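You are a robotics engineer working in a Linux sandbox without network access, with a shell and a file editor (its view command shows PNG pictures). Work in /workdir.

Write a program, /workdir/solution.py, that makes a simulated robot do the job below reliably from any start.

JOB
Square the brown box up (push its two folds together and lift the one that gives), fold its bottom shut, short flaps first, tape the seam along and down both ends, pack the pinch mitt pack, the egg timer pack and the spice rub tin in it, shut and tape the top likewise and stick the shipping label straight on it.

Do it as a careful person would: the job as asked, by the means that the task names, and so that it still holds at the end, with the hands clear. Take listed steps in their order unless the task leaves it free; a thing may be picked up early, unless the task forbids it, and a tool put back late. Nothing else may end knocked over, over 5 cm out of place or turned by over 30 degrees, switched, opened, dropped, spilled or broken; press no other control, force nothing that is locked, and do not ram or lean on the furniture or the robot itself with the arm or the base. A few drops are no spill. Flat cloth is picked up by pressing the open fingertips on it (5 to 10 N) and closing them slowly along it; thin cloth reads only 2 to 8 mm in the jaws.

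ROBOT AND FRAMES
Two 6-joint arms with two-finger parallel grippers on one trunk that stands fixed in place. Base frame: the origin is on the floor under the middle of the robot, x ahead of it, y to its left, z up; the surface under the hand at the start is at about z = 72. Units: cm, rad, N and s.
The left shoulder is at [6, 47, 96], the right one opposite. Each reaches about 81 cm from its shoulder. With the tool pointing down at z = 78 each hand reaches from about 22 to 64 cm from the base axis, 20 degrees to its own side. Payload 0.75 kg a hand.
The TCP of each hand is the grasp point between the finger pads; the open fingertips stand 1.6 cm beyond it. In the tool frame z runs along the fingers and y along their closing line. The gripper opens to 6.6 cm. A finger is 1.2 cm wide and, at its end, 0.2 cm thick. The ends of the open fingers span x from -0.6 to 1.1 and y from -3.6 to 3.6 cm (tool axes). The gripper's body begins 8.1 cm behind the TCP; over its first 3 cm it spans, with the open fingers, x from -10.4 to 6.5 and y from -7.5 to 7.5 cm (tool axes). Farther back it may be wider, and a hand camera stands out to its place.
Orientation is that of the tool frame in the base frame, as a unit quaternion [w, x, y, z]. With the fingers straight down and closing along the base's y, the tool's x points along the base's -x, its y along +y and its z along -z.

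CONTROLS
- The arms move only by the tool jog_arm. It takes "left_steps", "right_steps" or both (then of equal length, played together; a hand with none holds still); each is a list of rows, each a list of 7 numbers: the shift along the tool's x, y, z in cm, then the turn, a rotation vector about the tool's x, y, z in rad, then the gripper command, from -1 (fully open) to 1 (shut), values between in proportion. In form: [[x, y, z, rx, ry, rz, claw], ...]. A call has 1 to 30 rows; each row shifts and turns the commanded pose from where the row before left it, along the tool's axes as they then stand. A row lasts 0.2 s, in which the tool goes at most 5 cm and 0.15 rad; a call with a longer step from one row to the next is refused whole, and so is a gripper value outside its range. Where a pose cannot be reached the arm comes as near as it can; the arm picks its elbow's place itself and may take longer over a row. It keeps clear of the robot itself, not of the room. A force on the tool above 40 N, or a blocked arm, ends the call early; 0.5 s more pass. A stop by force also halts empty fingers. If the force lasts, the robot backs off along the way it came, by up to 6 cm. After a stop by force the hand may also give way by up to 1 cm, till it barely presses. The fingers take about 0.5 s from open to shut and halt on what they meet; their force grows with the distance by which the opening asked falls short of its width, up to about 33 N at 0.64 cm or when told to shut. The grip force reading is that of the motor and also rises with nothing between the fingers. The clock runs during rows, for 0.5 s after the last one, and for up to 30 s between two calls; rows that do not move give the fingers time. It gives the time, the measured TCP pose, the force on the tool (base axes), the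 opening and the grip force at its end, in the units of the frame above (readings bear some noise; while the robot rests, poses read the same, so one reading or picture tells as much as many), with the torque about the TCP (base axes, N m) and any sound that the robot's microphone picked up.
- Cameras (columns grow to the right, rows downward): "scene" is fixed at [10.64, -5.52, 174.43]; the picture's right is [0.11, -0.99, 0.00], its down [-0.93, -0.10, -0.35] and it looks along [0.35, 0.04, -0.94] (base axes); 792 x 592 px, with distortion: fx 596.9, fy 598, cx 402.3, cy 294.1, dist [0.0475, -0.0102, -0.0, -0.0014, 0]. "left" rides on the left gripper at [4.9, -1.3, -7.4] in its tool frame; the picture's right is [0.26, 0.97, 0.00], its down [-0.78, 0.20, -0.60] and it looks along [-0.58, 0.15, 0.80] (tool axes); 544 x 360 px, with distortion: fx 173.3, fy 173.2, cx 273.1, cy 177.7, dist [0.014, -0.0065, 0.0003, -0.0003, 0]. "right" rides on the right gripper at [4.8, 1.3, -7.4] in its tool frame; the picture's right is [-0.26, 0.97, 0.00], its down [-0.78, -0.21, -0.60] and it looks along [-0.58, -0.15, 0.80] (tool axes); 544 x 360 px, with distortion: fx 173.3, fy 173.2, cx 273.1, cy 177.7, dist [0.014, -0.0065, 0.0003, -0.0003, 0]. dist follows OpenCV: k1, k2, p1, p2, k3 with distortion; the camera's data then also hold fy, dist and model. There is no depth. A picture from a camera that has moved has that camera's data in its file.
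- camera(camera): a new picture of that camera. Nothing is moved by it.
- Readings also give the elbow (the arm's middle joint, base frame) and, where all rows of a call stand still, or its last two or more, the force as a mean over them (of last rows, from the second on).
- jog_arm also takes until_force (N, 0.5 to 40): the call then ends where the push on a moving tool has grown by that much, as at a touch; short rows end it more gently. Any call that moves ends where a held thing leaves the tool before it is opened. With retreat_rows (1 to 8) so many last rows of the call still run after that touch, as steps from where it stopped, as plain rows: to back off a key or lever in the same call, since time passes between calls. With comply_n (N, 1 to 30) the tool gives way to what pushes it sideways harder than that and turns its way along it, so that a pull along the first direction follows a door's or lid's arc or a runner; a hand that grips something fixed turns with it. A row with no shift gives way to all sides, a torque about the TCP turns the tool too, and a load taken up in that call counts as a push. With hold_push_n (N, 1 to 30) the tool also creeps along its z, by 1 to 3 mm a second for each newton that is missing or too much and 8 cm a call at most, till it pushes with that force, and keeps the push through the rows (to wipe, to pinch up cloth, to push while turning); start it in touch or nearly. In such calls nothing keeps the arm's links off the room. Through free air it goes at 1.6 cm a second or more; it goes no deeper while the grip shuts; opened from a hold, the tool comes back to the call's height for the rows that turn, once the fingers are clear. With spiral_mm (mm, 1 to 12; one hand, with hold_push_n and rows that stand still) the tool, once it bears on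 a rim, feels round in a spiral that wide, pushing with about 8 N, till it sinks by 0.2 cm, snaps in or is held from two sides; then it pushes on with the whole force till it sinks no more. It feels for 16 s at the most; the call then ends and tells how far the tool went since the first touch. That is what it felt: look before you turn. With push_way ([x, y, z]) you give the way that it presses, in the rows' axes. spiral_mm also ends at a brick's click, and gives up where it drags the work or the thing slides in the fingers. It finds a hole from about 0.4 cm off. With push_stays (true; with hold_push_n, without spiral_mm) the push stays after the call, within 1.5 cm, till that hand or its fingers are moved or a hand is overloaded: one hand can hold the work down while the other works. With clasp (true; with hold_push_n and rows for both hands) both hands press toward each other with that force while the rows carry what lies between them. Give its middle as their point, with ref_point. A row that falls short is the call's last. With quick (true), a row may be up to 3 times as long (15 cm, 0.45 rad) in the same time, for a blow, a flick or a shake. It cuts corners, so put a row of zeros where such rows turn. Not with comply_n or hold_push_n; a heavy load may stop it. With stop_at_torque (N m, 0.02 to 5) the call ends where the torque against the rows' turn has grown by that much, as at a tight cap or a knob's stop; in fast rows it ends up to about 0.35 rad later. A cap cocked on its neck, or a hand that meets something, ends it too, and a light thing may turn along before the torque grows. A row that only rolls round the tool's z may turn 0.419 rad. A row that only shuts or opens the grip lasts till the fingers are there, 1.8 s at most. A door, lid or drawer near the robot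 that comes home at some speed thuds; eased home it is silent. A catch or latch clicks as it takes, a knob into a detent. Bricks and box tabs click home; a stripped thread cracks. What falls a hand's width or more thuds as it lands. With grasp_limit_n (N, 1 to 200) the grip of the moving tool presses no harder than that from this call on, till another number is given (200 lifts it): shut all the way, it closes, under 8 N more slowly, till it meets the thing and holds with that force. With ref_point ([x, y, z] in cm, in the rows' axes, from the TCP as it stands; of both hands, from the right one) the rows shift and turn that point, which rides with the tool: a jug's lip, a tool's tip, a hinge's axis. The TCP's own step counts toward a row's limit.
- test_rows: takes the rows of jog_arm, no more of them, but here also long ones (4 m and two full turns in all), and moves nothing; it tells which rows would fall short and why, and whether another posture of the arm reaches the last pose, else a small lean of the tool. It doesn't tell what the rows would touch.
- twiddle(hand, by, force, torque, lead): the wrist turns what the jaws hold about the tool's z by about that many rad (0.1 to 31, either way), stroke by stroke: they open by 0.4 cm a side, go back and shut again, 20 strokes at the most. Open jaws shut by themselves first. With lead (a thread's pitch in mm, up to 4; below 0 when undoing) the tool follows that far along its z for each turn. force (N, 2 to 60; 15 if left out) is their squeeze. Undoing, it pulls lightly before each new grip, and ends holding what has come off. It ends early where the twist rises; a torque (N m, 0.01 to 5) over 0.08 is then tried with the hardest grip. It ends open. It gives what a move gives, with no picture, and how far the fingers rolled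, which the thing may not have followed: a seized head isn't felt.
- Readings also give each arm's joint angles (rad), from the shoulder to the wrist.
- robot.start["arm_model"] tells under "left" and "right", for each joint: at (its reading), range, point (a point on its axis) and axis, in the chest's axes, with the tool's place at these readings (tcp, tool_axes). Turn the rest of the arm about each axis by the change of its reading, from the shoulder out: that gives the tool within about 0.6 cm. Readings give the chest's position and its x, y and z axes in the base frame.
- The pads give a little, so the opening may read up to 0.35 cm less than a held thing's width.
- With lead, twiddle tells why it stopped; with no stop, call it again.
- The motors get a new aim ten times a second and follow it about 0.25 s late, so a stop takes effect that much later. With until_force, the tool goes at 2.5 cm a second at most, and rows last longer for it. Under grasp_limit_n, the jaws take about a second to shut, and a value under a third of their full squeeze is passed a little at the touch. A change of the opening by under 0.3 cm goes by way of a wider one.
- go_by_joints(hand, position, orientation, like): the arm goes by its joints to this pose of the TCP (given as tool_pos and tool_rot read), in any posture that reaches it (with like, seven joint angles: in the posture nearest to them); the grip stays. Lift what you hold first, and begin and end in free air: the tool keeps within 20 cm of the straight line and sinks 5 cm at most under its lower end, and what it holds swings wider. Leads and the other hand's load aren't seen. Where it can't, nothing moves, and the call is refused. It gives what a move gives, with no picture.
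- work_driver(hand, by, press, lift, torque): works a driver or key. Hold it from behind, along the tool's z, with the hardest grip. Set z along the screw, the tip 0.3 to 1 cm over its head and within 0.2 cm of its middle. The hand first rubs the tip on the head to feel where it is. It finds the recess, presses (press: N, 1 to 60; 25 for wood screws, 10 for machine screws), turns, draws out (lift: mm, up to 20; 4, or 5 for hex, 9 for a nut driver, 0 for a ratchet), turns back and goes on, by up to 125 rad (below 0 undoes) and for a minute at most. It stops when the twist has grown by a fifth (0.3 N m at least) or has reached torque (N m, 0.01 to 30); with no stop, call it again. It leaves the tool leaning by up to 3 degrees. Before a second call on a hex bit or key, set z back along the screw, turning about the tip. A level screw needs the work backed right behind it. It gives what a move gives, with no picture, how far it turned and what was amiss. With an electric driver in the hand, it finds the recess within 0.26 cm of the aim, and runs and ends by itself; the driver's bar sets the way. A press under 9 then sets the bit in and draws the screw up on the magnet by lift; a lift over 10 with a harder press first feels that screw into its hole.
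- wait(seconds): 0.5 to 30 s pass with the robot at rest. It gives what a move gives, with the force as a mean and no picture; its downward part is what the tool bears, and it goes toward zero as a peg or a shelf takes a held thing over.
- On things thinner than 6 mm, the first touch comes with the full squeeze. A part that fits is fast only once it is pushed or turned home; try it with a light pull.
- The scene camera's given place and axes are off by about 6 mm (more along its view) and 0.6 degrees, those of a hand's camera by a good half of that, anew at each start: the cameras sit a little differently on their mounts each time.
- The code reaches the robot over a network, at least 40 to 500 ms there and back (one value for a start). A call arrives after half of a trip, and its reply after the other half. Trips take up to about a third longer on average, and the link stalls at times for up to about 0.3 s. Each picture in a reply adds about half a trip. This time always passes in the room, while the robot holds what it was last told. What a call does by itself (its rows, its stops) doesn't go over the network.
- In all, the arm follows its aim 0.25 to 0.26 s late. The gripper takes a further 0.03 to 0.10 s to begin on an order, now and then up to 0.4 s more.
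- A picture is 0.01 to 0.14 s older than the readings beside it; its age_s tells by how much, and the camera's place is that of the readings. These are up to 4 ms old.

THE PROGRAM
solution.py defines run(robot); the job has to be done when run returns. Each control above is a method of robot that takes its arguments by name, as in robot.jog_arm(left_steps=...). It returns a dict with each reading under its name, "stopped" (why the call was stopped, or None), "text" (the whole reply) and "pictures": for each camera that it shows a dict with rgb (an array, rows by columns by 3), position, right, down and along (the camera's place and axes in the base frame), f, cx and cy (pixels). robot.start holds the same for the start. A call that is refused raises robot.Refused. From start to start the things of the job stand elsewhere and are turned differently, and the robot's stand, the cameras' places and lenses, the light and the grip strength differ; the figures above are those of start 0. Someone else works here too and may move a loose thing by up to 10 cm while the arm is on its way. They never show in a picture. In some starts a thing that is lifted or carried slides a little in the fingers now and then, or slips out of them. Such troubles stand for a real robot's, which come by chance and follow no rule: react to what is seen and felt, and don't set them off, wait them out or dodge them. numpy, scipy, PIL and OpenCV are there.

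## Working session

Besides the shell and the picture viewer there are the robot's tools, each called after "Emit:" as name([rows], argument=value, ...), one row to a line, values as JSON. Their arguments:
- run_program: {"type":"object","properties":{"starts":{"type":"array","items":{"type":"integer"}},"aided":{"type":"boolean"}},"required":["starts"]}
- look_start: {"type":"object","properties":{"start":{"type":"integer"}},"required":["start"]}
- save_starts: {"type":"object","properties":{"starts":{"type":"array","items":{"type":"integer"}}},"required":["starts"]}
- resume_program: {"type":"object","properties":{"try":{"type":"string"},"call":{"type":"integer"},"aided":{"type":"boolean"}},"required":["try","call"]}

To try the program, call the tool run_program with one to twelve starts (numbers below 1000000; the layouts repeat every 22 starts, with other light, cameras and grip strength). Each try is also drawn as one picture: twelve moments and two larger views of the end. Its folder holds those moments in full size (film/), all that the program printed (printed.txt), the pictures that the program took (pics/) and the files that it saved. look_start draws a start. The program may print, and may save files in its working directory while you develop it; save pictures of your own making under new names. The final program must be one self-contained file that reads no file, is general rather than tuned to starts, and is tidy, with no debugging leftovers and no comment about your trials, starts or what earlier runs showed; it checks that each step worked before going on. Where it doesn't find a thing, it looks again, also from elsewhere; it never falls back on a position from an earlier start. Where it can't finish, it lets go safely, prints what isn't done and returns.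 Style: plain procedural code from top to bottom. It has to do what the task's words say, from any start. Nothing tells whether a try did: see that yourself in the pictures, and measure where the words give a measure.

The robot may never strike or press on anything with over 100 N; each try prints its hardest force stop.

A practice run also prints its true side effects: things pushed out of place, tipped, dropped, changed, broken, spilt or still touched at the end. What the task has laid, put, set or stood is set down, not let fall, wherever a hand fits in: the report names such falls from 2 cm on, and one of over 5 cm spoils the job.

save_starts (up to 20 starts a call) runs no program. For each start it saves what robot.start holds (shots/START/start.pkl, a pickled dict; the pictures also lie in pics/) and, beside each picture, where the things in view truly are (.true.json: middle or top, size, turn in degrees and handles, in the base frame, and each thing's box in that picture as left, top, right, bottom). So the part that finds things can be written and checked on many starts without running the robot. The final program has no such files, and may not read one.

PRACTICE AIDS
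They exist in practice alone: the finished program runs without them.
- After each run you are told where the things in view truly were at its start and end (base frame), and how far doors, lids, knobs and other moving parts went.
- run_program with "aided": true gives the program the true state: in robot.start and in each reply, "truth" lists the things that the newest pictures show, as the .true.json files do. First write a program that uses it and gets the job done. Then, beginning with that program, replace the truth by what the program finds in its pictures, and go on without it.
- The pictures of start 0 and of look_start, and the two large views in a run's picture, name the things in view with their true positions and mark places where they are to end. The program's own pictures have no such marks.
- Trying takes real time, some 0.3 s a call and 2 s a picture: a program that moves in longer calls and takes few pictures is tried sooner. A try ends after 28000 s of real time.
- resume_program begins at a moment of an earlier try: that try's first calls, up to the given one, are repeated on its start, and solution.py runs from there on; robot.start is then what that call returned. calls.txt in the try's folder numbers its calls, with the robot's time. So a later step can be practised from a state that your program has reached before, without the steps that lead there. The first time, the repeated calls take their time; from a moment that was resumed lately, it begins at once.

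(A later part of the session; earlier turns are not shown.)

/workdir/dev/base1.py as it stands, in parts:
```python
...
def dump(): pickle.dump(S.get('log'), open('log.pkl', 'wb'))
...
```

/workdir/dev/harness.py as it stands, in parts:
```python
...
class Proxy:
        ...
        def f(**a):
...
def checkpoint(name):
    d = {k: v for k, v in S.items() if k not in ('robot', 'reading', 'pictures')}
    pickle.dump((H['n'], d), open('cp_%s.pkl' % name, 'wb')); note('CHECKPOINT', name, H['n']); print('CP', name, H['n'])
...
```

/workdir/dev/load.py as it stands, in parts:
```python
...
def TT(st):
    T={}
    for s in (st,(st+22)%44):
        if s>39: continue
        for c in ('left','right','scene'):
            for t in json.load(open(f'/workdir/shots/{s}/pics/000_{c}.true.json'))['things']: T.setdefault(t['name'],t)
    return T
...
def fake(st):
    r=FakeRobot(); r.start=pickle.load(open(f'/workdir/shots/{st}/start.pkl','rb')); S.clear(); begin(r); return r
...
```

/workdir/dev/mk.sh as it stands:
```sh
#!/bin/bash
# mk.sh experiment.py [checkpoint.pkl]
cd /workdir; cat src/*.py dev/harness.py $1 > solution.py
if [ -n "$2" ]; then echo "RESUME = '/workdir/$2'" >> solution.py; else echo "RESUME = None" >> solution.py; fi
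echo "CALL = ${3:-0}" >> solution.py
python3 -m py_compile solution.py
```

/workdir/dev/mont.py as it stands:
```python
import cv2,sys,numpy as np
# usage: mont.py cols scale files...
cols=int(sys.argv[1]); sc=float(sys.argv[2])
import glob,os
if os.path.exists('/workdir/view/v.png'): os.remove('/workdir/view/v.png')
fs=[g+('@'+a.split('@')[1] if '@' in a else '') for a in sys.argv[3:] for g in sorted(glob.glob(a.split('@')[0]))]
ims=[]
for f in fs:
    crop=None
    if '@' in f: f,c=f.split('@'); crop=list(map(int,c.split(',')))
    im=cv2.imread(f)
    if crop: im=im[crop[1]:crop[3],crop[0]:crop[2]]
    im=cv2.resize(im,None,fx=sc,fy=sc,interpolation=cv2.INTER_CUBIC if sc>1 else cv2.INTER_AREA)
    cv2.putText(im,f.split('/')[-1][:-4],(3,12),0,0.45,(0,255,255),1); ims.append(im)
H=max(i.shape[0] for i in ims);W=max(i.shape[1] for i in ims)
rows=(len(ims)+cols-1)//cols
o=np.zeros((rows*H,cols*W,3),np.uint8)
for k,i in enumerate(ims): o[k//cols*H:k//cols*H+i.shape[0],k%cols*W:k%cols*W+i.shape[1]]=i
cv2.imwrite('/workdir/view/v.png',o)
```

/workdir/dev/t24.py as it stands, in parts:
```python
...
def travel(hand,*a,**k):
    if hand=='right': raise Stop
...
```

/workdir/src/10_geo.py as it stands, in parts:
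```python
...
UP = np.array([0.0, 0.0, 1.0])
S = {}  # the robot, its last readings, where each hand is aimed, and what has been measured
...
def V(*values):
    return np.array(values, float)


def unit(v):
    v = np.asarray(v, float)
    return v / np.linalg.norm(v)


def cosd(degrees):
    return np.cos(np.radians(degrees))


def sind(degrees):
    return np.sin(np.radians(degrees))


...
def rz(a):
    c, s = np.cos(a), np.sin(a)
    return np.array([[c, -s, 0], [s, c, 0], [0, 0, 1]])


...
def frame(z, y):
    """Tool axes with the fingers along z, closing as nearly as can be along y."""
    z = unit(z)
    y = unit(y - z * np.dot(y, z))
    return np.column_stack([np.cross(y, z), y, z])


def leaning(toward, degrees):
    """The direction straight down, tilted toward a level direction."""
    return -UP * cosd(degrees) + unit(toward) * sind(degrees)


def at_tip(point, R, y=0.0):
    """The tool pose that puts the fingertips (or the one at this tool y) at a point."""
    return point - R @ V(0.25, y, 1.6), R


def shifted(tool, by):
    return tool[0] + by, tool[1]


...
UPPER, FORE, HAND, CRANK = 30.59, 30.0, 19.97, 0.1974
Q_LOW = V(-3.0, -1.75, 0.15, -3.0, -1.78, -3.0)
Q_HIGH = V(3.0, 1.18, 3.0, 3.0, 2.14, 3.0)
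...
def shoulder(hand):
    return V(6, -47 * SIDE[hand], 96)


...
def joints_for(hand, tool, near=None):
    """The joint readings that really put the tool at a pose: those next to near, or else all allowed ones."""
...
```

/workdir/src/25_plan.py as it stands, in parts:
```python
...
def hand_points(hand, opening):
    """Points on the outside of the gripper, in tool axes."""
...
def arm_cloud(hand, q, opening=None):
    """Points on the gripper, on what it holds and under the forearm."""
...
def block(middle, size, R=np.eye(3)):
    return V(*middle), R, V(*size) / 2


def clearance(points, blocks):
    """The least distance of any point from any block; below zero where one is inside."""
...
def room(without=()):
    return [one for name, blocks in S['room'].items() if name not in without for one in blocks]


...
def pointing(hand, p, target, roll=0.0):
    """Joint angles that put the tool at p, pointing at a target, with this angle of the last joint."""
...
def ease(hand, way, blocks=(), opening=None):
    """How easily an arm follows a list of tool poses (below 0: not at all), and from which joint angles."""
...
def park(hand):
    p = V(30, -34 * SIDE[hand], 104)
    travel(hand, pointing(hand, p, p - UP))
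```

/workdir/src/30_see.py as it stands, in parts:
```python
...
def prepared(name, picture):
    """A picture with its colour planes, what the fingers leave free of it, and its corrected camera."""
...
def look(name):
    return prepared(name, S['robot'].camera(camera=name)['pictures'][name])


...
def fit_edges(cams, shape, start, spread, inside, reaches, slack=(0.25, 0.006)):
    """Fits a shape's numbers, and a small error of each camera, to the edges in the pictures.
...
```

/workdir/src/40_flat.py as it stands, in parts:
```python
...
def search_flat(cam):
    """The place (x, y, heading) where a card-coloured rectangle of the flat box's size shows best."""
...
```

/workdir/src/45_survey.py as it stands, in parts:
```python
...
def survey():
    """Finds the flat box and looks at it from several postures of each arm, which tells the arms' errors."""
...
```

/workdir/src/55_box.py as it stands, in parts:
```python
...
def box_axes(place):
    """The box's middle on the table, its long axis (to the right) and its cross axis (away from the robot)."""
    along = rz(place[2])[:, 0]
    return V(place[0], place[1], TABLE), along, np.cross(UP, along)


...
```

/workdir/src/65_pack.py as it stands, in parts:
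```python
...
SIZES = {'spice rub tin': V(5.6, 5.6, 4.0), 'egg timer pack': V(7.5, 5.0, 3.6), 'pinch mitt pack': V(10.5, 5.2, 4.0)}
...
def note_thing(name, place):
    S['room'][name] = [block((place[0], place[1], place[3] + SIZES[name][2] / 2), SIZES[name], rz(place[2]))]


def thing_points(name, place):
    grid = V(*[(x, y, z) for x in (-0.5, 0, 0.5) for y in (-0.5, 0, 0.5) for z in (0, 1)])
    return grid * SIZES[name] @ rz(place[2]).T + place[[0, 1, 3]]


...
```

View /workdir/start0/pics/000_scene.png

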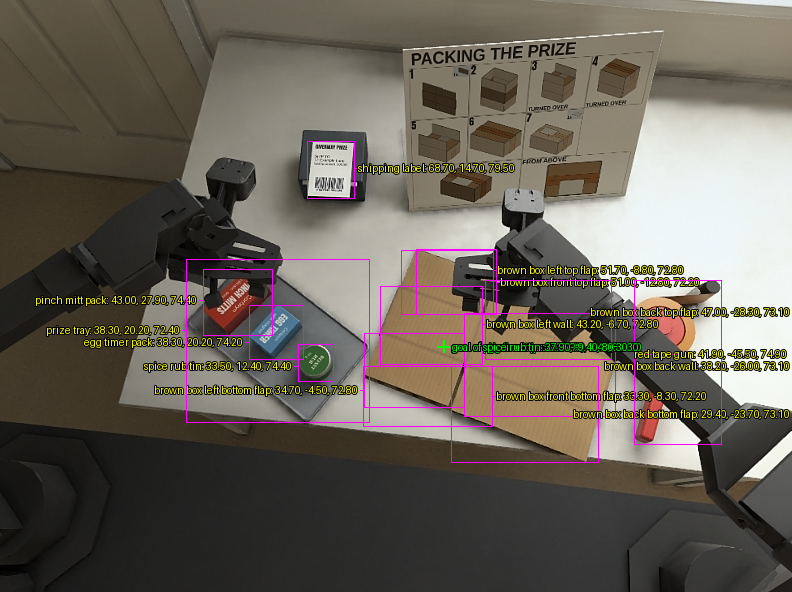

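```bash
cd /workdir && cat dev/t28.py | head -40; cat > dev/t29.py <<'E'
exec(open('dev/load.py').read())
def note(*a): pass
def setup(st):
    fake(st); T=TT(st)
    b=T['brown box'] if 'brown box' in T else None
    return T
for st in range(22):
    T=setup(st)
    print(st, sorted(k for k in T if not k.startswith('brown box ')), 'brown box' in T)
    if st==0: print(T['prize tray'], T['red tape gun'], T['shipping label'], T['egg timer pack'], T.get('brown box'))
E
python3 dev/t29.py | cut -c1-900
```

```text
exec(open('/workdir/dev/load.py').read())
def label_grasp(point, heading, style):
    swing, tilt, side = style
    ahead = rz(heading + np.radians(swing))[:, 0]
    R = frame(ahead * cosd(tilt) - UP * sind(tilt), UP * side)
    return at_tip(point, R)
for st in (3,0,2,8,12,14,16,17,20):
    fake(st); T=TT(st); t=T['shipping label']; h=np.radians(t['yaw']+90); c=V(*t['centre']); f=rz(h)[:,0]
    S['room']['feeder']=[block(c+f*3.0-UP*3.9,(11.8,12,7.2),rz(h))]; del S['room']['leaflet']
    o='%d %s %d: '%(st,c[:2],t['yaw']+90)
    for swing in (0,-25,-45):
        for tilt in (15,25):
            sc=[]
            for side in (1,-1):
                g=label_grasp(c-f*4.2,h,(swing,tilt,side)); way=[shifted(g,-g[1][:,2]*5),g,shifted(g,-f*8+UP*4)]
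                a=ease('left',way,room(['feeder']),2)[0]
                g=label_grasp(V(34.7,-8,83),0,(swing,tilt+10,side)); b=ease('left',from_above(g),room(),2)[0]
                sc.append('%.1f,%.1f'%(max(a,-1),max(b,-1)))
            o+=' s%d t%d %s'%(swing,tilt,'|'.join(sc))
    print(o)
0 ['brown box', 'egg timer pack', 'pinch mitt pack', 'prize tray', 'red tape gun', 'shipping label', 'spice rub tin'] True
{'name': 'prize tray', 'centre': [38.3, 20.2, 72.4], 'size': [17.0, 29.0, 0.8], 'yaw': 148.0, 'tilt': 0, 'foot_top_z': [72.0, 72.8], 'box': [182, -16, 353, 163]} {'name': 'red tape gun', 'centre': [41.9, -45.5, 74.9], 'size': [30.7, 12.5, 5.8], 'yaw': -17.0, 'tilt': 0, 'foot_top_z': [72.0, 77.8], 'handles': [[32.5, -44.4, 74.9]]} {'name': 'shipping label', 'centre': [68.7, 14.7, 79.5], 'size': [7.6, 11.4, 0.0], 'yaw': -86.0, 'tilt': 0, 'foot_top_z': [79.4, 79.6], 'box': [216, 206, 248, 237]} {'name': 'egg timer pack', 'centre': [38.3, 20.2, 74.2], 'size': [7.5, 5.0, 3.6], 'yaw': 148.0, 'tilt': 0, 'foot_top_z': [72.4, 76.0], 'box': [250, 66, 298, 123]} {'name': 'brown box', 'centre': [42.2, -10.5, 72.2], 'size': [24.0, 10.1, 0.4], 'yaw': -104.0, 'tilt': 0, 'foot_top_z': [72.0, 72.4], 'box': [69, 42, 178, 134]}
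1 ['egg timer pack', 'label feeder', 'pinch mitt pack', 'prize tray', 'shipping label', 'spice rub tin'] False
2 ['brown box', 'egg timer pack', 'label feeder', 'pinch mitt pack', 'prize tray', 'shipping label', 'spice rub tin'] True
3 ['brown box', 'egg timer pack', 'pinch mitt pack', 'prize tray', 'shipping label', 'spice rub tin'] True
4 ['box leaflet', 'brown box', 'egg timer pack', 'label feeder', 'pinch mitt pack', 'prize tray', 'shipping label', 'spice rub tin'] True
5 ['brown box', 'egg timer pack', 'label feeder', 'pinch mitt pack', 'prize tray', 'shipping label', 'spice rub tin'] True
6 ['brown box', 'egg timer pack', 'label feeder', 'pinch mitt pack', 'prize tray', 'shipping label', 'spice rub tin'] True
7 ['brown box', 'egg timer pack', 'pinch mitt pack', 'prize tray', 'red tape gun', 'shipping label', 'spice rub tin'] True
8 ['box leaflet', 'brown box', 'egg timer pack', 'pinch mitt pack', 'prize tray', 'shipping label', 'spice rub tin'] True
9 ['brown box', 'egg timer pack', 'label feeder', 'pinch mitt pack', 'prize tray', 'shipping label', 'spice rub tin'] True
10 ['box leaflet', 'brown box', 'egg timer pack', 'pinch mitt pack', 'prize tray', 'shipping label', 'spice rub tin'] True
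11 ['brown box', 'egg timer pack', 'label feeder', 'pinch mitt pack', 'prize tray', 'shipping label', 'spice rub tin'] True
12 ['brown box', 'egg timer pack', 'label feeder', 'pinch mitt pack', 'prize tray', 'shipping label', 'spice rub tin'] True
13 ['brown box', 'egg timer pack', 'label feeder', 'pinch mitt pack', 'prize tray', 'shipping label', 'spice rub tin'] True
14 ['box leaflet', 'brown box', 'egg timer pack', 'pinch mitt pack', 'prize tray', 'shipping label', 'spice rub tin'] True
15 ['egg timer pack', 'pinch mitt pack', 'shipping label', 'spice rub tin'] False
16 ['brown box', 'egg timer pack', 'label feeder', 'pinch mitt pack', 'prize tray', 'shipping label', 'spice rub tin'] True
17 ['brown box', 'egg timer pack', 'pinch mitt pack', 'prize tray', 'shipping label', 'spice rub tin'] True
18 ['brown box', 'egg timer pack', 'pinch mitt pack', 'prize tray', 'shipping label', 'spice rub tin'] True
19 ['brown box', 'egg timer pack', 'label feeder', 'pinch mitt pack', 'prize tray', 'shipping label', 'spice rub tin'] True
20 ['brown box', 'egg timer pack', 'label feeder', 'pinch mitt pack', 'prize tray', 'shipping label', 'spice rub tin'] True
21 ['brown box', 'egg timer pack', 'label feeder', 'pinch mitt pack', 'prize tray', 'shipping label', 'spice rub tin'] True
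```

```bash
cd /workdir && cat >> dev/load.py <<'E'
def note(*a): pass
def true_flat(T):
    if 'brown box' in T: b=T['brown box']; return V(*b['centre'][:2],np.radians(b['yaw']))
    b=T['brown box left wall']; y=np.radians(b['yaw'])
    return V(*(V(*b['centre'])+4*rz(y)[:,0])[:2],y)
def true_room(T):
    for n in SIZES:
        t=T[n]; note_thing(n,V(*t['centre'][:2],np.radians(t['yaw']),72.4))
    if 'prize tray' in T:
        t=T['prize tray']; S['room']['tray']=[block(t['centre'],t['size'],rz(np.radians(t['yaw'])))]
    t=T['shipping label']; h=np.radians(t['yaw']+90); S['room']['feeder']=[block(V(*t['centre'])+rz(h)[:,0]*2.6-UP*3.8,(11.8,12,7.5),rz(h))]
    del S['room']['leaflet']
E
cat > dev/t29.py <<'E'
exec(open('dev/load.py').read())
for st in range(22):
    fake(st); T=TT(st); true_room(T); f=true_flat(T); o,ex,ey=box_axes(f)
    P=np.vstack([thing_points(n,V(*T[n]['centre'][:2],np.radians(T[n]['yaw']),72.4)) for n in SIZES])
    d=-(P-o)@ex-12; near=np.abs((P-o)@ey)<8
    t=T.get('prize tray'); dt=99
    if t:
        g=np.array([(x,y,0) for x in np.linspace(-8.5,8.5,18) for y in np.linspace(-14.5,14.5,30)])@rz(np.radians(t['yaw'])).T+t['centre']
        dt=(-(g-o)@ex-12)[np.abs((g-o)@ey)<3].min(initial=99)
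    out='%2d (%.0f,%.0f,%.0f) item %.1f/%.1f tray %.1f:'%(st,f[0],f[1],np.degrees(f[2]),d.min(),d[near].min(initial=99),dt)
    for nm,y in (('cam in',-ey),('cam out',ey),('chisel',ex)):
        out+=' '+nm
        for lean in (19,27,35,42):
            sc=[]
            for s in ((1,) if nm!='chisel' else (1,-1)):
                tool=at_tip(o-ex*12.3+UP*0.4,frame(leaning(ex,lean),y*s))
                sc.append(ease('left',[tool,shifted(tool,UP*0.01)],room(['table','tray']),2 if nm!='chisel' else 0)[0])
            out+=' %4.1f'%max(max(sc),-1)
    print(out)
E
python3 dev/t29.py
```

```text
 0 (42,-10,-104) item 4.6/15.7 tray 14.7: cam in  0.6  0.7  0.8  0.7 cam out  0.6  0.7  0.8  0.7 chisel  0.6  0.7  0.8  0.7Traceback (most recent call last):
  File "/workdir/dev/t29.py", line 3, in <module>
    fake(st); T=TT(st); true_room(T); f=true_flat(T); o,ex,ey=box_axes(f)
                                        ~~~~~~~~~^^^
  File "<string>", line 31, in true_flat
KeyError: 'yaw'
```

```bash
cd /workdir && python3 - <<'E'
import re
s=open('dev/load.py').read()
s=s.replace("""    b=T['brown box left wall']; y=np.radians(b['yaw'])
    return V(*(V(*b['centre'])+4*rz(y)[:,0])[:2],y)""","""    scene=prepared('scene',S['robot'].start['pictures']['scene'])
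    return fit_edges([scene], flat_shape, search_flat(scene), (3, 3, 0.1), card_mask, (12, 8, 5, 3, 2))[0]""")
open('dev/load.py','w').write(s)
E
python3 dev/t29.py
```

```text
 0 (42,-10,-104) item 4.6/15.7 tray 14.7: cam in  0.6  0.7  0.8  0.7 cam out  0.6  0.7  0.8  0.7 chisel  0.6  0.7  0.8  0.7
 1 (40,-11,-77) item 13.1/13.1 tray 8.9: cam in  1.0  0.9  0.2 -0.6 cam out  1.0  0.9  0.6  0.7 chisel  1.0  0.9  0.6  0.1
 2 (42,-13,-94) item 14.3/14.3 tray 10.8: cam in  0.8  1.0  0.9  0.7 cam out  0.8  1.0  1.0  1.0 chisel  0.8  1.0  1.0  1.0
 3 (40,-11,-73) item 6.2/17.2 tray 16.6: cam in  1.0  0.7  0.5  0.6 cam out  1.0  0.8  0.5  0.6 chisel  1.0  0.8  0.5  0.6
 4 (37,-9,-95) item 8.0/8.0 tray 3.8: cam in  1.0  1.0  0.2 -0.2 cam out  1.0  0.7  0.1 -0.3 chisel  1.0  0.6 -0.2 -0.9
 5 (40,-8,-87) item 10.1/10.1 tray 8.2: cam in  1.0  1.0  0.5  0.3 cam out  1.0  1.0  1.0  1.0 chisel  1.0  1.0  1.0  0.6
 6 (41,-8,-90) item 19.8/21.0 tray 18.4: cam in  1.0  1.0  1.0  1.0 cam out  1.0  1.0  1.0  1.0 chisel  1.0  1.0  1.0  1.0
 7 (42,-9,-81) item 6.8/6.8 tray 6.8: cam in  1.0  1.0  0.6  0.0 cam out  1.0  1.0  0.9  0.9 chisel  1.0  1.0  0.9  0.8
 8 (44,-9,-87) item 6.5/6.5 tray 3.1: cam in  1.0  0.7  0.3 -0.4 cam out  1.0  0.6  0.0 -0.5 chisel  1.0  0.6 -0.2 -0.4
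 9 (39,-17,-82) item 6.3/7.7 tray 5.7: cam in  1.0  1.0  0.6  0.6 cam out  1.0  1.0  0.9  0.7 chisel  1.0  0.7  0.4  0.4
10 (31,-16,-64) item 8.0/99.0 tray 99.0: cam in -1.0 -1.0 -1.0 -1.0 cam out -1.0 -1.0 -1.0 -1.0 chisel -0.2 -0.5 -0.8 -1.0
11 (39,-9,-92) item 10.0/10.0 tray 6.9: cam in  1.0  1.0  0.2 -0.4 cam out  1.0  0.9  0.3 -0.2 chisel  1.0  0.6 -0.0 -0.0
12 (47,-7,-91) item 7.8/7.8 tray 4.9: cam in  1.0  1.0  0.2 -0.4 cam out  1.0  0.8  0.1 -0.5 chisel  1.0  0.6 -0.2 -0.9
13 (44,-12,-112) item 6.0/12.7 tray 7.4: cam in -1.0 -1.0 -1.0 -1.0 cam out -1.0 -1.0 -1.0 -1.0 chisel -1.0 -1.0 -1.0 -1.0
14 (36,-19,-66) item 9.2/9.2 tray 5.8: cam in -1.0 -1.0 -1.0  0.1 cam out  1.0  0.8  0.4  0.1 chisel  1.0  0.9  0.4  0.1
15 (41,-20,-90) item 20.8/21.9 tray 99.0: cam in -1.0  0.4  0.6  0.7 cam out -1.0  0.4  0.6  0.7 chisel -1.0  0.4  0.6  0.7
16 (38,-18,-86) item 12.1/12.1 tray 10.3: cam in  0.9  1.0  0.2 -0.6 cam out  0.8  1.0  1.0  0.9 chisel  0.9  1.0  0.8  0.1
17 (39,-16,-63) item 1.5/9.5 tray 7.5: cam in -1.0 -1.0 -1.0 -1.0 cam out  1.0  0.9  0.3  0.2 chisel  1.0  0.8  0.3  0.2
18 (44,-9,-90) item 4.4/4.4 tray 2.0: cam in  0.8  0.6  0.2 -0.4 cam out  0.7  0.5  0.0 -0.4 chisel  1.0  0.7  0.3 -0.1
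19 (41,-14,-90) item 12.8/12.8 tray 9.6: cam in  1.0  1.0  0.2 -0.6 cam out  1.0  1.0  1.0  0.8 chisel  1.0  1.0  0.5  0.1
20 (28,-31,-68) item 10.4/99.0 tray 99.0: cam in -1.0 -1.0 -1.0 -1.0 cam out -1.0 -1.0 -1.0 -1.0 chisel -1.0 -1.0 -1.0 -1.0
21 (45,-21,-115) item 5.2/99.0 tray 99.0: cam in -1.0 -1.0 -1.0 -1.0 cam out -1.0 -1.0 -1.0 -1.0 chisel -1.0 -1.0 -1.0 -1.0
```

```bash
cd /workdir && cat > dev/t29.py <<'E'
exec(open('dev/load.py').read())
TIP=V(*[(x,y,1.6) for x in (-0.35,0.85) for y in (-0.2,0.2)])
def anchor(flat,lean,az,roll,along_fold):
    o,ex,ey=box_axes(flat)
    toward=ex*cosd(az)+ey*sind(az)
    R=frame(leaning(toward,lean),np.cross(UP,toward))@rz(np.radians(roll))
    c=TIP@R.T; lead=c[(c@ex).argmax()]
    p=o-ex*12+ey*along_fold-lead*V(1,1,0)-UP*c[:,2].min()
    P=hand_points('left',0)@R.T+p-o+ex*12
    use=(np.abs(P@ey)<14)&(P[:,2]>2)&(np.hypot(P@ex,P[:,2])<17.5)
    th=np.degrees(np.arctan2(P[use,2],P[use]@ex+0.4)).min()
    return (p,R),lead[2]-c[:,2].min(),th
for st in range(22):
    fake(st); T=TT(st); true_room(T); f=true_flat(T); o,ex,ey=box_axes(f); B=room(['table']); res=[]
    for lean in (22,28,34,40,46,52):
        for az in (-60,-45,-30,-15,0,15,30,45,60):
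            for roll in range(0,360,30):
                tool,h,th=anchor(f,lean,az,roll,0)
                if h>0.5 or th<70: continue
                for q in joints_for('left',tool):
                    e=min(abs(q[4])/0.45,np.minimum(q-Q_LOW,Q_HIGH-q).min()/0.2,(q[2]-CRANK)/0.4)
                    cl=arm_cloud('left',q,0); c=min(clearance(cl,B),cl[cl[:,2]>72.8][:,2].min()-72)
                    if e>0.4 and c>0.7: res.append((round(th),lean,az,roll,round(h,2),round(e,1),round(c,1)))
    res.sort(reverse=True)
    print(st,len(res),[tuple(map(float,r)) for r in res[:2]])
E
python3 dev/t29.py
```

```text
0 162 [(103.0, 52.0, 0.0, 270.0, 0.32, 0.5, 1.3), (103.0, 52.0, 0.0, 270.0, 0.32, 0.5, 1.3)]
1 293 [(98.0, 52.0, 30.0, 270.0, 0.32, 1.0, 1.2), (98.0, 52.0, 30.0, 270.0, 0.32, 1.0, 1.2)]
2 203 [(101.0, 52.0, -15.0, 90.0, 0.32, 0.5, 1.5), (101.0, 52.0, -15.0, 90.0, 0.32, 0.5, 1.5)]
3 310 [(103.0, 52.0, 0.0, 270.0, 0.32, 1.1, 1.5), (103.0, 52.0, 0.0, 270.0, 0.32, 1.1, 1.5)]
4 230 [(94.0, 52.0, 45.0, 270.0, 0.32, 1.1, 0.7), (90.0, 46.0, 45.0, 270.0, 0.29, 0.7, 1.1)]
5 277 [(100.0, 52.0, 15.0, 90.0, 0.32, 1.2, 0.9), (100.0, 52.0, 15.0, 90.0, 0.32, 1.2, 0.9)]
6 317 [(103.0, 52.0, 0.0, 270.0, 0.32, 1.4, 1.5), (103.0, 52.0, 0.0, 270.0, 0.32, 1.4, 1.5)]
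7 269 [(98.0, 52.0, 30.0, 270.0, 0.32, 1.0, 1.5), (97.0, 52.0, 30.0, 90.0, 0.32, 1.0, 1.5)]
8 194 [(87.0, 28.0, -30.0, 120.0, 0.44, 0.9, 0.8), (87.0, 28.0, -30.0, 120.0, 0.44, 0.9, 0.8)]
9 214 [(98.0, 52.0, 30.0, 270.0, 0.32, 0.7, 1.2), (98.0, 52.0, 30.0, 270.0, 0.32, 0.7, 1.2)]
10 34 [(85.0, 52.0, -45.0, 240.0, 0.27, 1.4, 1.0), (85.0, 52.0, -45.0, 240.0, 0.27, 0.5, 1.0)]
11 207 [(87.0, 28.0, -30.0, 120.0, 0.44, 1.2, 2.6), (87.0, 28.0, -30.0, 120.0, 0.44, 1.2, 2.6)]
12 153 [(85.0, 22.0, 0.0, 150.0, 0.46, 1.1, 2.9), (85.0, 22.0, 0.0, 150.0, 0.46, 1.1, 2.9)]
13 62 [(86.0, 40.0, 45.0, 270.0, 0.26, 0.8, 1.6), (86.0, 40.0, 45.0, 270.0, 0.26, 0.8, 1.6)]
14 121 [(95.0, 46.0, 15.0, 270.0, 0.29, 0.6, 1.0), (95.0, 46.0, 15.0, 270.0, 0.29, 0.6, 1.0)]
15 144 [(103.0, 52.0, 0.0, 270.0, 0.32, 0.6, 1.5), (103.0, 52.0, 0.0, 270.0, 0.32, 0.6, 1.5)]
16 216 [(98.0, 52.0, 30.0, 270.0, 0.32, 0.7, 1.2), (97.0, 52.0, 30.0, 90.0, 0.32, 0.7, 1.5)]
17 189 [(95.0, 46.0, 15.0, 270.0, 0.29, 0.6, 1.5), (95.0, 46.0, 15.0, 270.0, 0.29, 0.6, 1.5)]
18 161 [(85.0, 22.0, 0.0, 150.0, 0.46, 1.4, 1.1), (85.0, 22.0, 0.0, 150.0, 0.46, 1.4, 1.1)]
19 229 [(94.0, 52.0, 45.0, 270.0, 0.32, 0.8, 0.9), (94.0, 52.0, 45.0, 270.0, 0.32, 0.8, 0.9)]
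20 0 []
21 0 []
```

```bash
cd /workdir && cat > dev/e41.py <<'E'
def experiment():
    views = survey(); note('views', len(views), S['flat'], np.degrees(S['flat'][2]))
    park('left'); look('scene'); T = dict(H['truth'])
    for f in sorted(__import__('glob').glob('*.pkl')):
        if f[0].isdigit():
            for k, v in pickle.load(open(f, 'rb'))[1].items(): T.setdefault(k, v)
    checkpoint('survey')
    def close(hand, target, offs):
        for off, roll in offs:
            p = target + V(*off)
            for _ in range(8):
                q = pointing(hand, p, target, roll)
                if q is not None and q[2] > 0.6: break
                p = p + 3 * unit((shoulder(hand) - p) * V(1, 1, 0))
            try:
                travel(hand, q); look(hand); T.update(H['truth'])
            except Trouble as e: note('trouble', e)
    o, ex, ey = box_axes(S['flat'])
    g = V(*T['red tape gun']['centre']) if 'red tape gun' in T else o + ex * 38
    close('right', g, [((-3, 0, 18), 0.0), ((-3, 6, 16), 1.5)])
    close('left', V(*T['egg timer pack']['centre']), [((-4, 3, 18), 0.0), ((-2, -4, 15), 1.2)])
    close('left', V(*T['shipping label']['centre']), [((-14, 3, 12), 0.0)])
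    park('right'); look('scene'); T.update(H['truth'])
    pickle.dump(T, open('truth.pk', 'wb'))
E
dev/mk.sh dev/e41.py
```

```text
(no output)
```

Emit:
run_program(starts=[10,13,20,21], aided=true)

```text
start 10: the program ran to its end; ended at 81 s after 43 calls; force stops 0; side effects: none; picture: runs/072_start10/film.png
truly, at the start (base frame, cm): brown box middle [31.2, -16.4, 72.2], turned -64.0 degrees; pinch mitt pack middle [45.2, 24.9, 74.4], turned 136.0 degrees; brown box inside top [27.2, -18.3, 80.3], turned -64.0 degrees; egg timer pack middle [39.4, 18.0, 74.2], turned 140.0 degrees; spice rub tin middle [33.4, 11.0, 74.4], turned 140.0 degrees; shipping label middle [61.3, 15.7, 79.5], turned -102.0 degrees; brown box front top flap middle [39.5, -12.4, 72.2], turned to 0.0 degrees (shut 90.0, open 0.0); brown box left top flap middle [37.4, -9.0, 72.8], turned to 0.0 degrees (shut 90.0, open 0.0); brown box left wall middle [29.5, -12.8, 72.8], turned to 2.0 degrees (shut 90.0, open 0.0); brown box back top flap middle [46.4, -26.9, 73.1], turned to 0.0 degrees (shut 90.0, open 0.0); brown box back wall middle [38.1, -30.8, 73.1], turned to 178.0 degrees (shut 90.0, open 0.0); brown box left bottom flap middle [21.6, -16.5, 72.8], turned to 0.0 degrees (shut 90.0, open 0.0); brown box front bottom flap middle [23.0, -20.3, 72.2], turned to 0.0 degrees (shut 90.0, open 0.0); brown box back bottom flap middle [29.9, -34.7, 73.1], turned to 0.0 degrees (shut 90.0, open 0.0); box leaflet middle [67.7, -15.8, 85.3], turned -92.0 degrees; prize tray middle [39.4, 18.0, 72.4], turned 140.0 degrees
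truly, at the end (base frame, cm): pinch mitt pack middle [45.2, 24.9, 74.4], turned 136.0 degrees; brown box inside top [27.2, -18.3, 80.3], turned -64.0 degrees; egg timer pack middle [39.4, 18.0, 74.2], turned 140.0 degrees; spice rub tin middle [33.4, 11.0, 74.4], turned 140.0 degrees; shipping label middle [61.3, 15.7, 79.5], turned -102.0 degrees; prize tray middle [39.4, 18.0, 72.4], turned 140.0 degrees; label feeder middle [63.8, 15.2, 75.7], turned -102.0 degrees; brown box back bottom flap middle [29.9, -34.7, 73.1], turned to 0.0 degrees (shut 90.0, open 0.0); brown box back wall middle [38.1, -30.8, 73.1], turned to 178.0 degrees (shut 90.0, open 0.0); brown box left top flap middle [37.4, -9.0, 72.8], turned to 0.0 degrees (shut 90.0, open 0.0); brown box front bottom flap middle [23.0, -20.3, 72.2], turned to 0.0 degrees (shut 90.0, open 0.0); brown box back top flap middle [46.4, -26.9, 73.1], turned to 0.0 degrees (shut 90.0, open 0.0); brown box front top flap middle [39.5, -12.4, 72.2], turned to 0.0 degrees (shut 90.0, open 0.0); red tape gun middle [39.9, -54.2, 74.9], turned 17.0 degrees; brown box left bottom flap middle [21.6, -16.5, 72.8], turned to 0.0 degrees (shut 90.0, open 0.0); brown box left wall middle [29.5, -12.8, 72.8], turned to 2.0 degrees (shut 90.0, open 0.0)
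truly, parts that move: brown box front top flap turns from 90 (shut) to 0 (open) degrees: 0 at the start, 0 to 0 on the way, 0 at the end; brown box left top flap turns from 90 (shut) to 0 (open) degrees: 0 at the start, 0 to 0 on the way, 0 at the end; brown box left wall turns from 90 (shut) to 0 (open) degrees: 2 at the start, 2 to 2 on the way, 2 at the end; brown box back top flap turns from 90 (shut) to 0 (open) degrees: 0 at the start, 0 to 0 on the way, 0 at the end; brown box back wall turns from 90 (shut) to 0 (open) degrees: 178 at the start, 178 to 178 on the way, 178 at the end; brown box left bottom flap turns from 90 (shut) to 0 (open) degrees: 0 at the start, 0 to 0 on the way, 0 at the end; brown box front bottom flap turns from 90 (shut) to 0 (open) degrees: 0 at the start, 0 to 0 on the way, 0 at the end; brown box back bottom flap turns from 90 (shut) to 0 (open) degrees: 0 at the start, 0 to 0 on the way, 0 at the end
CP survey 31

start 13: the program ran to its end; ended at 78 s after 42 calls; force stops 0; side effects: none; picture: runs/072_start13/film.png
truly, at the start (base frame, cm): brown box middle [44.0, -11.8, 72.2], turned -112.0 degrees; pinch mitt pack middle [33.4, 18.0, 74.4], turned -101.0 degrees; brown box inside top [39.9, -10.1, 80.3], turned -112.0 degrees; egg timer pack middle [42.3, 16.8, 74.2], turned -98.0 degrees; spice rub tin middle [51.5, 15.5, 74.4], turned -98.0 degrees; shipping label middle [65.9, 12.0, 79.5], turned -74.0 degrees; brown box back bottom flap middle [29.5, -23.1, 73.1], turned to 0.1 degrees (shut 90.0, open 0.0); brown box front bottom flap middle [35.6, -8.3, 72.2], turned to -0.0 degrees (shut 90.0, open 0.0); prize tray middle [42.3, 16.8, 72.4], turned -98.0 degrees; brown box left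 bottom flap middle [37.4, -4.8, 72.8], turned to 0.1 degrees (shut 90.0, open 0.0); brown box back wall middle [37.9, -26.6, 73.1], turned to 178.0 degrees (shut 90.0, open 0.0); brown box left wall middle [45.5, -8.1, 72.8], turned to 2.0 degrees (shut 90.0, open 0.0); brown box back top flap middle [46.4, -30.1, 73.1], turned to 0.1 degrees (shut 90.0, open 0.0); brown box front top flap middle [52.5, -15.3, 72.2], turned to -0.0 degrees (shut 90.0, open 0.0); brown box left top flap middle [53.6, -11.4, 72.8], turned to 0.1 degrees (shut 90.0, open 0.0); label feeder middle [68.3, 12.8, 75.7], turned -74.0 degrees
truly, at the end (base frame, cm): brown box middle [44.0, -11.8, 72.2], turned -112.0 degrees; pinch mitt pack middle [33.4, 18.0, 74.4], turned -101.0 degrees; brown box inside top [39.9, -10.1, 80.3], turned -112.0 degrees; egg timer pack middle [42.3, 16.8, 74.2], turned -98.0 degrees; spice rub tin middle [51.5, 15.5, 74.4], turned -98.0 degrees; shipping label middle [65.9, 12.0, 79.5], turned -74.0 degrees; prize tray middle [42.3, 16.8, 72.4], turned -98.0 degrees; label feeder middle [68.3, 12.8, 75.7], turned -74.0 degrees; brown box left wall middle [45.5, -8.1, 72.8], turned to 2.0 degrees (shut 90.0, open 0.0); brown box left bottom flap middle [37.4, -4.8, 72.8], turned to 0.1 degrees (shut 90.0, open 0.0); brown box left top flap middle [53.6, -11.4, 72.8], turned to 0.1 degrees (shut 90.0, open 0.0); brown box back wall middle [37.9, -26.6, 73.1], turned to 178.0 degrees (shut 90.0, open 0.0); brown box back bottom flap middle [29.5, -23.1, 73.1], turned to 0.1 degrees (shut 90.0, open 0.0); brown box front bottom flap middle [35.6, -8.3, 72.2], turned to -0.0 degrees (shut 90.0, open 0.0); brown box back top flap middle [46.4, -30.1, 73.1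], turned to 0.1 degrees (shut 90.0, open 0.0); brown box front top flap middle [52.5, -15.3, 72.2], turned to -0.0 degrees (shut 90.0, open 0.0)
truly, parts that move: brown box back bottom flap turns from 90 (shut) to 0 (open) degrees: 0.1 at the start, 0.1 to 0.1 on the way, 0.1 at the end; brown box front bottom flap turns from 90 (shut) to 0 (open) degrees: -0 at the start, -0 to -0 on the way, -0 at the end; brown box left bottom flap turns from 90 (shut) to 0 (open) degrees: 0.1 at the start, 0.1 to 0.1 on the way, 0.1 at the end; brown box back wall turns from 90 (shut) to 0 (open) degrees: 178 at the start, 178 to 178 on the way, 178 at the end; brown box left wall turns from 90 (shut) to 0 (open) degrees: 2 at the start, 2 to 2 on the way, 2 at the end; brown box back top flap turns from 90 (shut) to 0 (open) degrees: 0.1 at the start, 0.1 to 0.1 on the way, 0.1 at the end; brown box front top flap turns from 90 (shut) to 0 (open) degrees: -0 at the start, -0 to -0 on the way, -0 at the end; brown box left top flap turns from 90 (shut) to 0 (open) degrees: 0.1 at the start, 0.1 to 0.1 on the way, 0.1 at the end
CP survey 30

start 20: the program ran to its end; ended at 77 s after 40 calls; force stops 0; side effects: none; picture: runs/072_start20/film.png
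truly, at the start (base frame, cm): brown box middle [28.3, -30.8, 72.2], turned -68.0 degrees; pinch mitt pack middle [36.7, 0.6, 74.4], turned 11.0 degrees; brown box inside top [24.1, -32.5, 80.3], turned -68.0 degrees; egg timer pack middle [34.5, 9.3, 74.2], turned 14.0 degrees; spice rub tin middle [32.2, 18.2, 74.4], turned 14.0 degrees; shipping label middle [53.8, 2.1, 79.5], turned -79.0 degrees; brown box left top flap middle [34.9, -23.9, 72.8], turned to 0.0 degrees (shut 90.0, open 0.0); brown box front top flap middle [36.8, -27.5, 72.2], turned to 0.0 degrees (shut 90.0, open 0.0); brown box left wall middle [26.8, -27.1, 72.8], turned to 2.0 degrees (shut 90.0, open 0.0); prize tray middle [34.5, 9.3, 72.4], turned 14.0 degrees; brown box back top flap middle [42.7, -42.3, 73.1], turned to 0.0 degrees (shut 90.0, open 0.0); brown box left bottom flap middle [18.7, -30.3, 72.8], turned to 0.0 degrees (shut 90.0, open 0.0); brown box back wall middle [34.2, -45.7, 73.1], turned to 178.0 degrees (shut 90.0, open 0.0); label feeder middle [56.3, 2.6, 75.7], turned -79.0 degrees; brown box front bottom flap middle [19.8, -34.2, 72.2], turned to 0.0 degrees (shut 90.0, open 0.0); brown box back bottom flap middle [25.7, -49.1, 73.1], turned to 0.0 degrees (shut 90.0, open 0.0)
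truly, at the end (base frame, cm): brown box middle [28.3, -30.8, 72.2], turned -68.0 degrees; pinch mitt pack middle [36.7, 0.6, 74.4], turned 11.0 degrees; brown box inside top [24.1, -32.5, 80.3], turned -68.0 degrees; egg timer pack middle [34.5, 9.3, 74.2], turned 14.0 degrees; spice rub tin middle [32.2, 18.2, 74.4], turned 14.0 degrees; shipping label middle [53.8, 2.1, 79.5], turned -79.0 degrees; prize tray middle [34.5, 9.3, 72.4], turned 14.0 degrees; label feeder middle [56.3, 2.6, 75.7], turned -79.0 degrees; brown box left wall middle [26.8, -27.1, 72.8], turned to 2.0 degrees (shut 90.0, open 0.0); brown box left top flap middle [34.9, -23.9, 72.8], turned to 0.0 degrees (shut 90.0, open 0.0); brown box front top flap middle [36.8, -27.5, 72.2], turned to 0.0 degrees (shut 90.0, open 0.0); brown box back wall middle [34.2, -45.7, 73.1], turned to 178.0 degrees (shut 90.0, open 0.0); brown box left bottom flap middle [18.7, -30.3, 72.8], turned to 0.0 degrees (shut 90.0, open 0.0); brown box front bottom flap middle [19.8, -34.2, 72.2], turned to 0.0 degrees (shut 90.0, open 0.0); brown box back top flap middle [42.7, -42.3, 73.1], turned to 0.0 degrees (shut 90.0, open 0.0); brown box back bottom flap middle [25.7, -49.1, 73.1], turned to 0.0 degrees (shut 90.0, open 0.0)
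truly, parts that move: brown box left top flap turns from 90 (shut) to 0 (open) degrees: 0 at the start, 0 to 0 on the way, 0 at the end; brown box front top flap turns from 90 (shut) to 0 (open) degrees: 0 at the start, 0 to 0 on the way, 0 at the end; brown box left wall turns from 90 (shut) to 0 (open) degrees: 2 at the start, 2 to 2 on the way, 2 at the end; brown box back top flap turns from 90 (shut) to 0 (open) degrees: 0 at the start, 0 to 0 on the way, 0 at the end; brown box left bottom flap turns from 90 (shut) to 0 (open) degrees: 0 at the start, 0 to 0 on the way, 0 at the end; brown box back wall turns from 90 (shut) to 0 (open) degrees: 178 at the start, 178 to 178 on the way, 178 at the end; brown box front bottom flap turns from 90 (shut) to 0 (open) degrees: 0 at the start, 0 to 0 on the way, 0 at the end; brown box back bottom flap turns from 90 (shut) to 0 (open) degrees: 0 at the start, 0 to 0 on the way, 0 at the end
CP survey 28

start 21: the program ran to its end; ended at 83 s after 43 calls; force stops 0; side effects: none; picture: runs/072_start21/film.png
truly, at the start (base frame, cm): brown box middle [44.6, -20.9, 72.2], turned -115.0 degrees; pinch mitt pack middle [42.4, 22.3, 74.4], turned 152.0 degrees; brown box inside top [40.6, -19.0, 80.3], turned -115.0 degrees; egg timer pack middle [38.8, 14.1, 74.2], turned 156.0 degrees; spice rub tin middle [35.0, 5.7, 74.4], turned 156.0 degrees; shipping label middle [64.4, 10.2, 79.5], turned -74.0 degrees; prize tray middle [38.8, 14.1, 72.4], turned 156.0 degrees; brown box left wall middle [46.3, -17.2, 72.8], turned to 2.0 degrees (shut 90.0, open 0.0); brown box front bottom flap middle [36.3, -17.0, 72.2], turned to 0.0 degrees (shut 90.0, open 0.0); brown box left bottom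 flap middle [38.4, -13.6, 72.8], turned to 0.0 degrees (shut 90.0, open 0.0); brown box back wall middle [37.9, -35.4, 73.1], turned to 178.0 degrees (shut 90.0, open 0.0); brown box front top flap middle [52.9, -24.7, 72.2], turned to 0.0 degrees (shut 90.0, open 0.0); brown box left top flap middle [54.2, -20.9, 72.8], turned to 0.0 degrees (shut 90.0, open 0.0); brown box back bottom flap middle [29.6, -31.5, 73.1], turned to 0.0 degrees (shut 90.0, open 0.0); brown box back top flap middle [46.2, -39.2, 73.1], turned to 0.0 degrees (shut 90.0, open 0.0); label feeder middle [66.9, 10.9, 75.7], turned -74.0 degrees
truly, at the end (base frame, cm): brown box middle [44.6, -20.9, 72.2], turned -115.0 degrees; pinch mitt pack middle [42.4, 22.3, 74.4], turned 152.0 degrees; brown box inside top [40.6, -19.0, 80.3], turned -115.0 degrees; egg timer pack middle [38.8, 14.1, 74.2], turned 156.0 degrees; spice rub tin middle [35.0, 5.7, 74.4], turned 156.0 degrees; shipping label middle [64.4, 10.2, 79.5], turned -74.0 degrees; prize tray middle [38.8, 14.1, 72.4], turned 156.0 degrees; label feeder middle [66.9, 10.9, 75.7], turned -74.0 degrees; brown box back bottom flap middle [29.6, -31.5, 73.1], turned to 0.0 degrees (shut 90.0, open 0.0); brown box back wall middle [37.9, -35.4, 73.1], turned to 178.0 degrees (shut 90.0, open 0.0); brown box back top flap middle [46.2, -39.2, 73.1], turned to 0.0 degrees (shut 90.0, open 0.0); brown box left bottom flap middle [38.4, -13.6, 72.8], turned to 0.0 degrees (shut 90.0, open 0.0); brown box front bottom flap middle [36.3, -17.0, 72.2], turned to 0.0 degrees (shut 90.0, open 0.0); brown box left wall middle [46.3, -17.2, 72.8], turned to 2.0 degrees (shut 90.0, open 0.0); brown box left top flap middle [54.2, -20.9, 72.8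], turned to 0.0 degrees (shut 90.0, open 0.0); red tape gun middle [40.6, -58.7, 74.9], turned -3.0 degrees
truly, parts that move: brown box left wall turns from 90 (shut) to 0 (open) degrees: 2 at the start, 2 to 2 on the way, 2 at the end; brown box front bottom flap turns from 90 (shut) to 0 (open) degrees: 0 at the start, 0 to 0 on the way, 0 at the end; brown box left bottom flap turns from 90 (shut) to 0 (open) degrees: 0 at the start, 0 to 0 on the way, 0 at the end; brown box back wall turns from 90 (shut) to 0 (open) degrees: 178 at the start, 178 to 178 on the way, 178 at the end; brown box front top flap turns from 90 (shut) to 0 (open) degrees: 0 at the start, 0 to 0 on the way, 0 at the end; brown box left top flap turns from 90 (shut) to 0 (open) degrees: 0 at the start, 0 to 0 on the way, 0 at the end; brown box back bottom flap turns from 90 (shut) to 0 (open) degrees: 0 at the start, 0 to 0 on the way, 0 at the end; brown box back top flap turns from 90 (shut) to 0 (open) degrees: 0 at the start, 0 to 0 on the way, 0 at the end
CP survey 31
```

```bash
cd /workdir && cat runs/072_start*/log.txt | cut -c1-150; python3 dev/mont.py 2 0.9 $(for s in 10 13 20 21; do ls runs/072_start$s/*_scene.png | tail -1; done)
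```

```text
views 13 [ 31.37 -16.41  -1.14] -65.1847425070648
CHECKPOINT survey 31
views 13 [ 44.   -11.6   -1.96] -112.36885037641593
CHECKPOINT survey 30
views 13 [ 28.56 -30.77  -1.21] -69.06862672540022
CHECKPOINT survey 28
views 13 [ 45.   -21.6   -2.01] -115.1052361632266
CHECKPOINT survey 31
```

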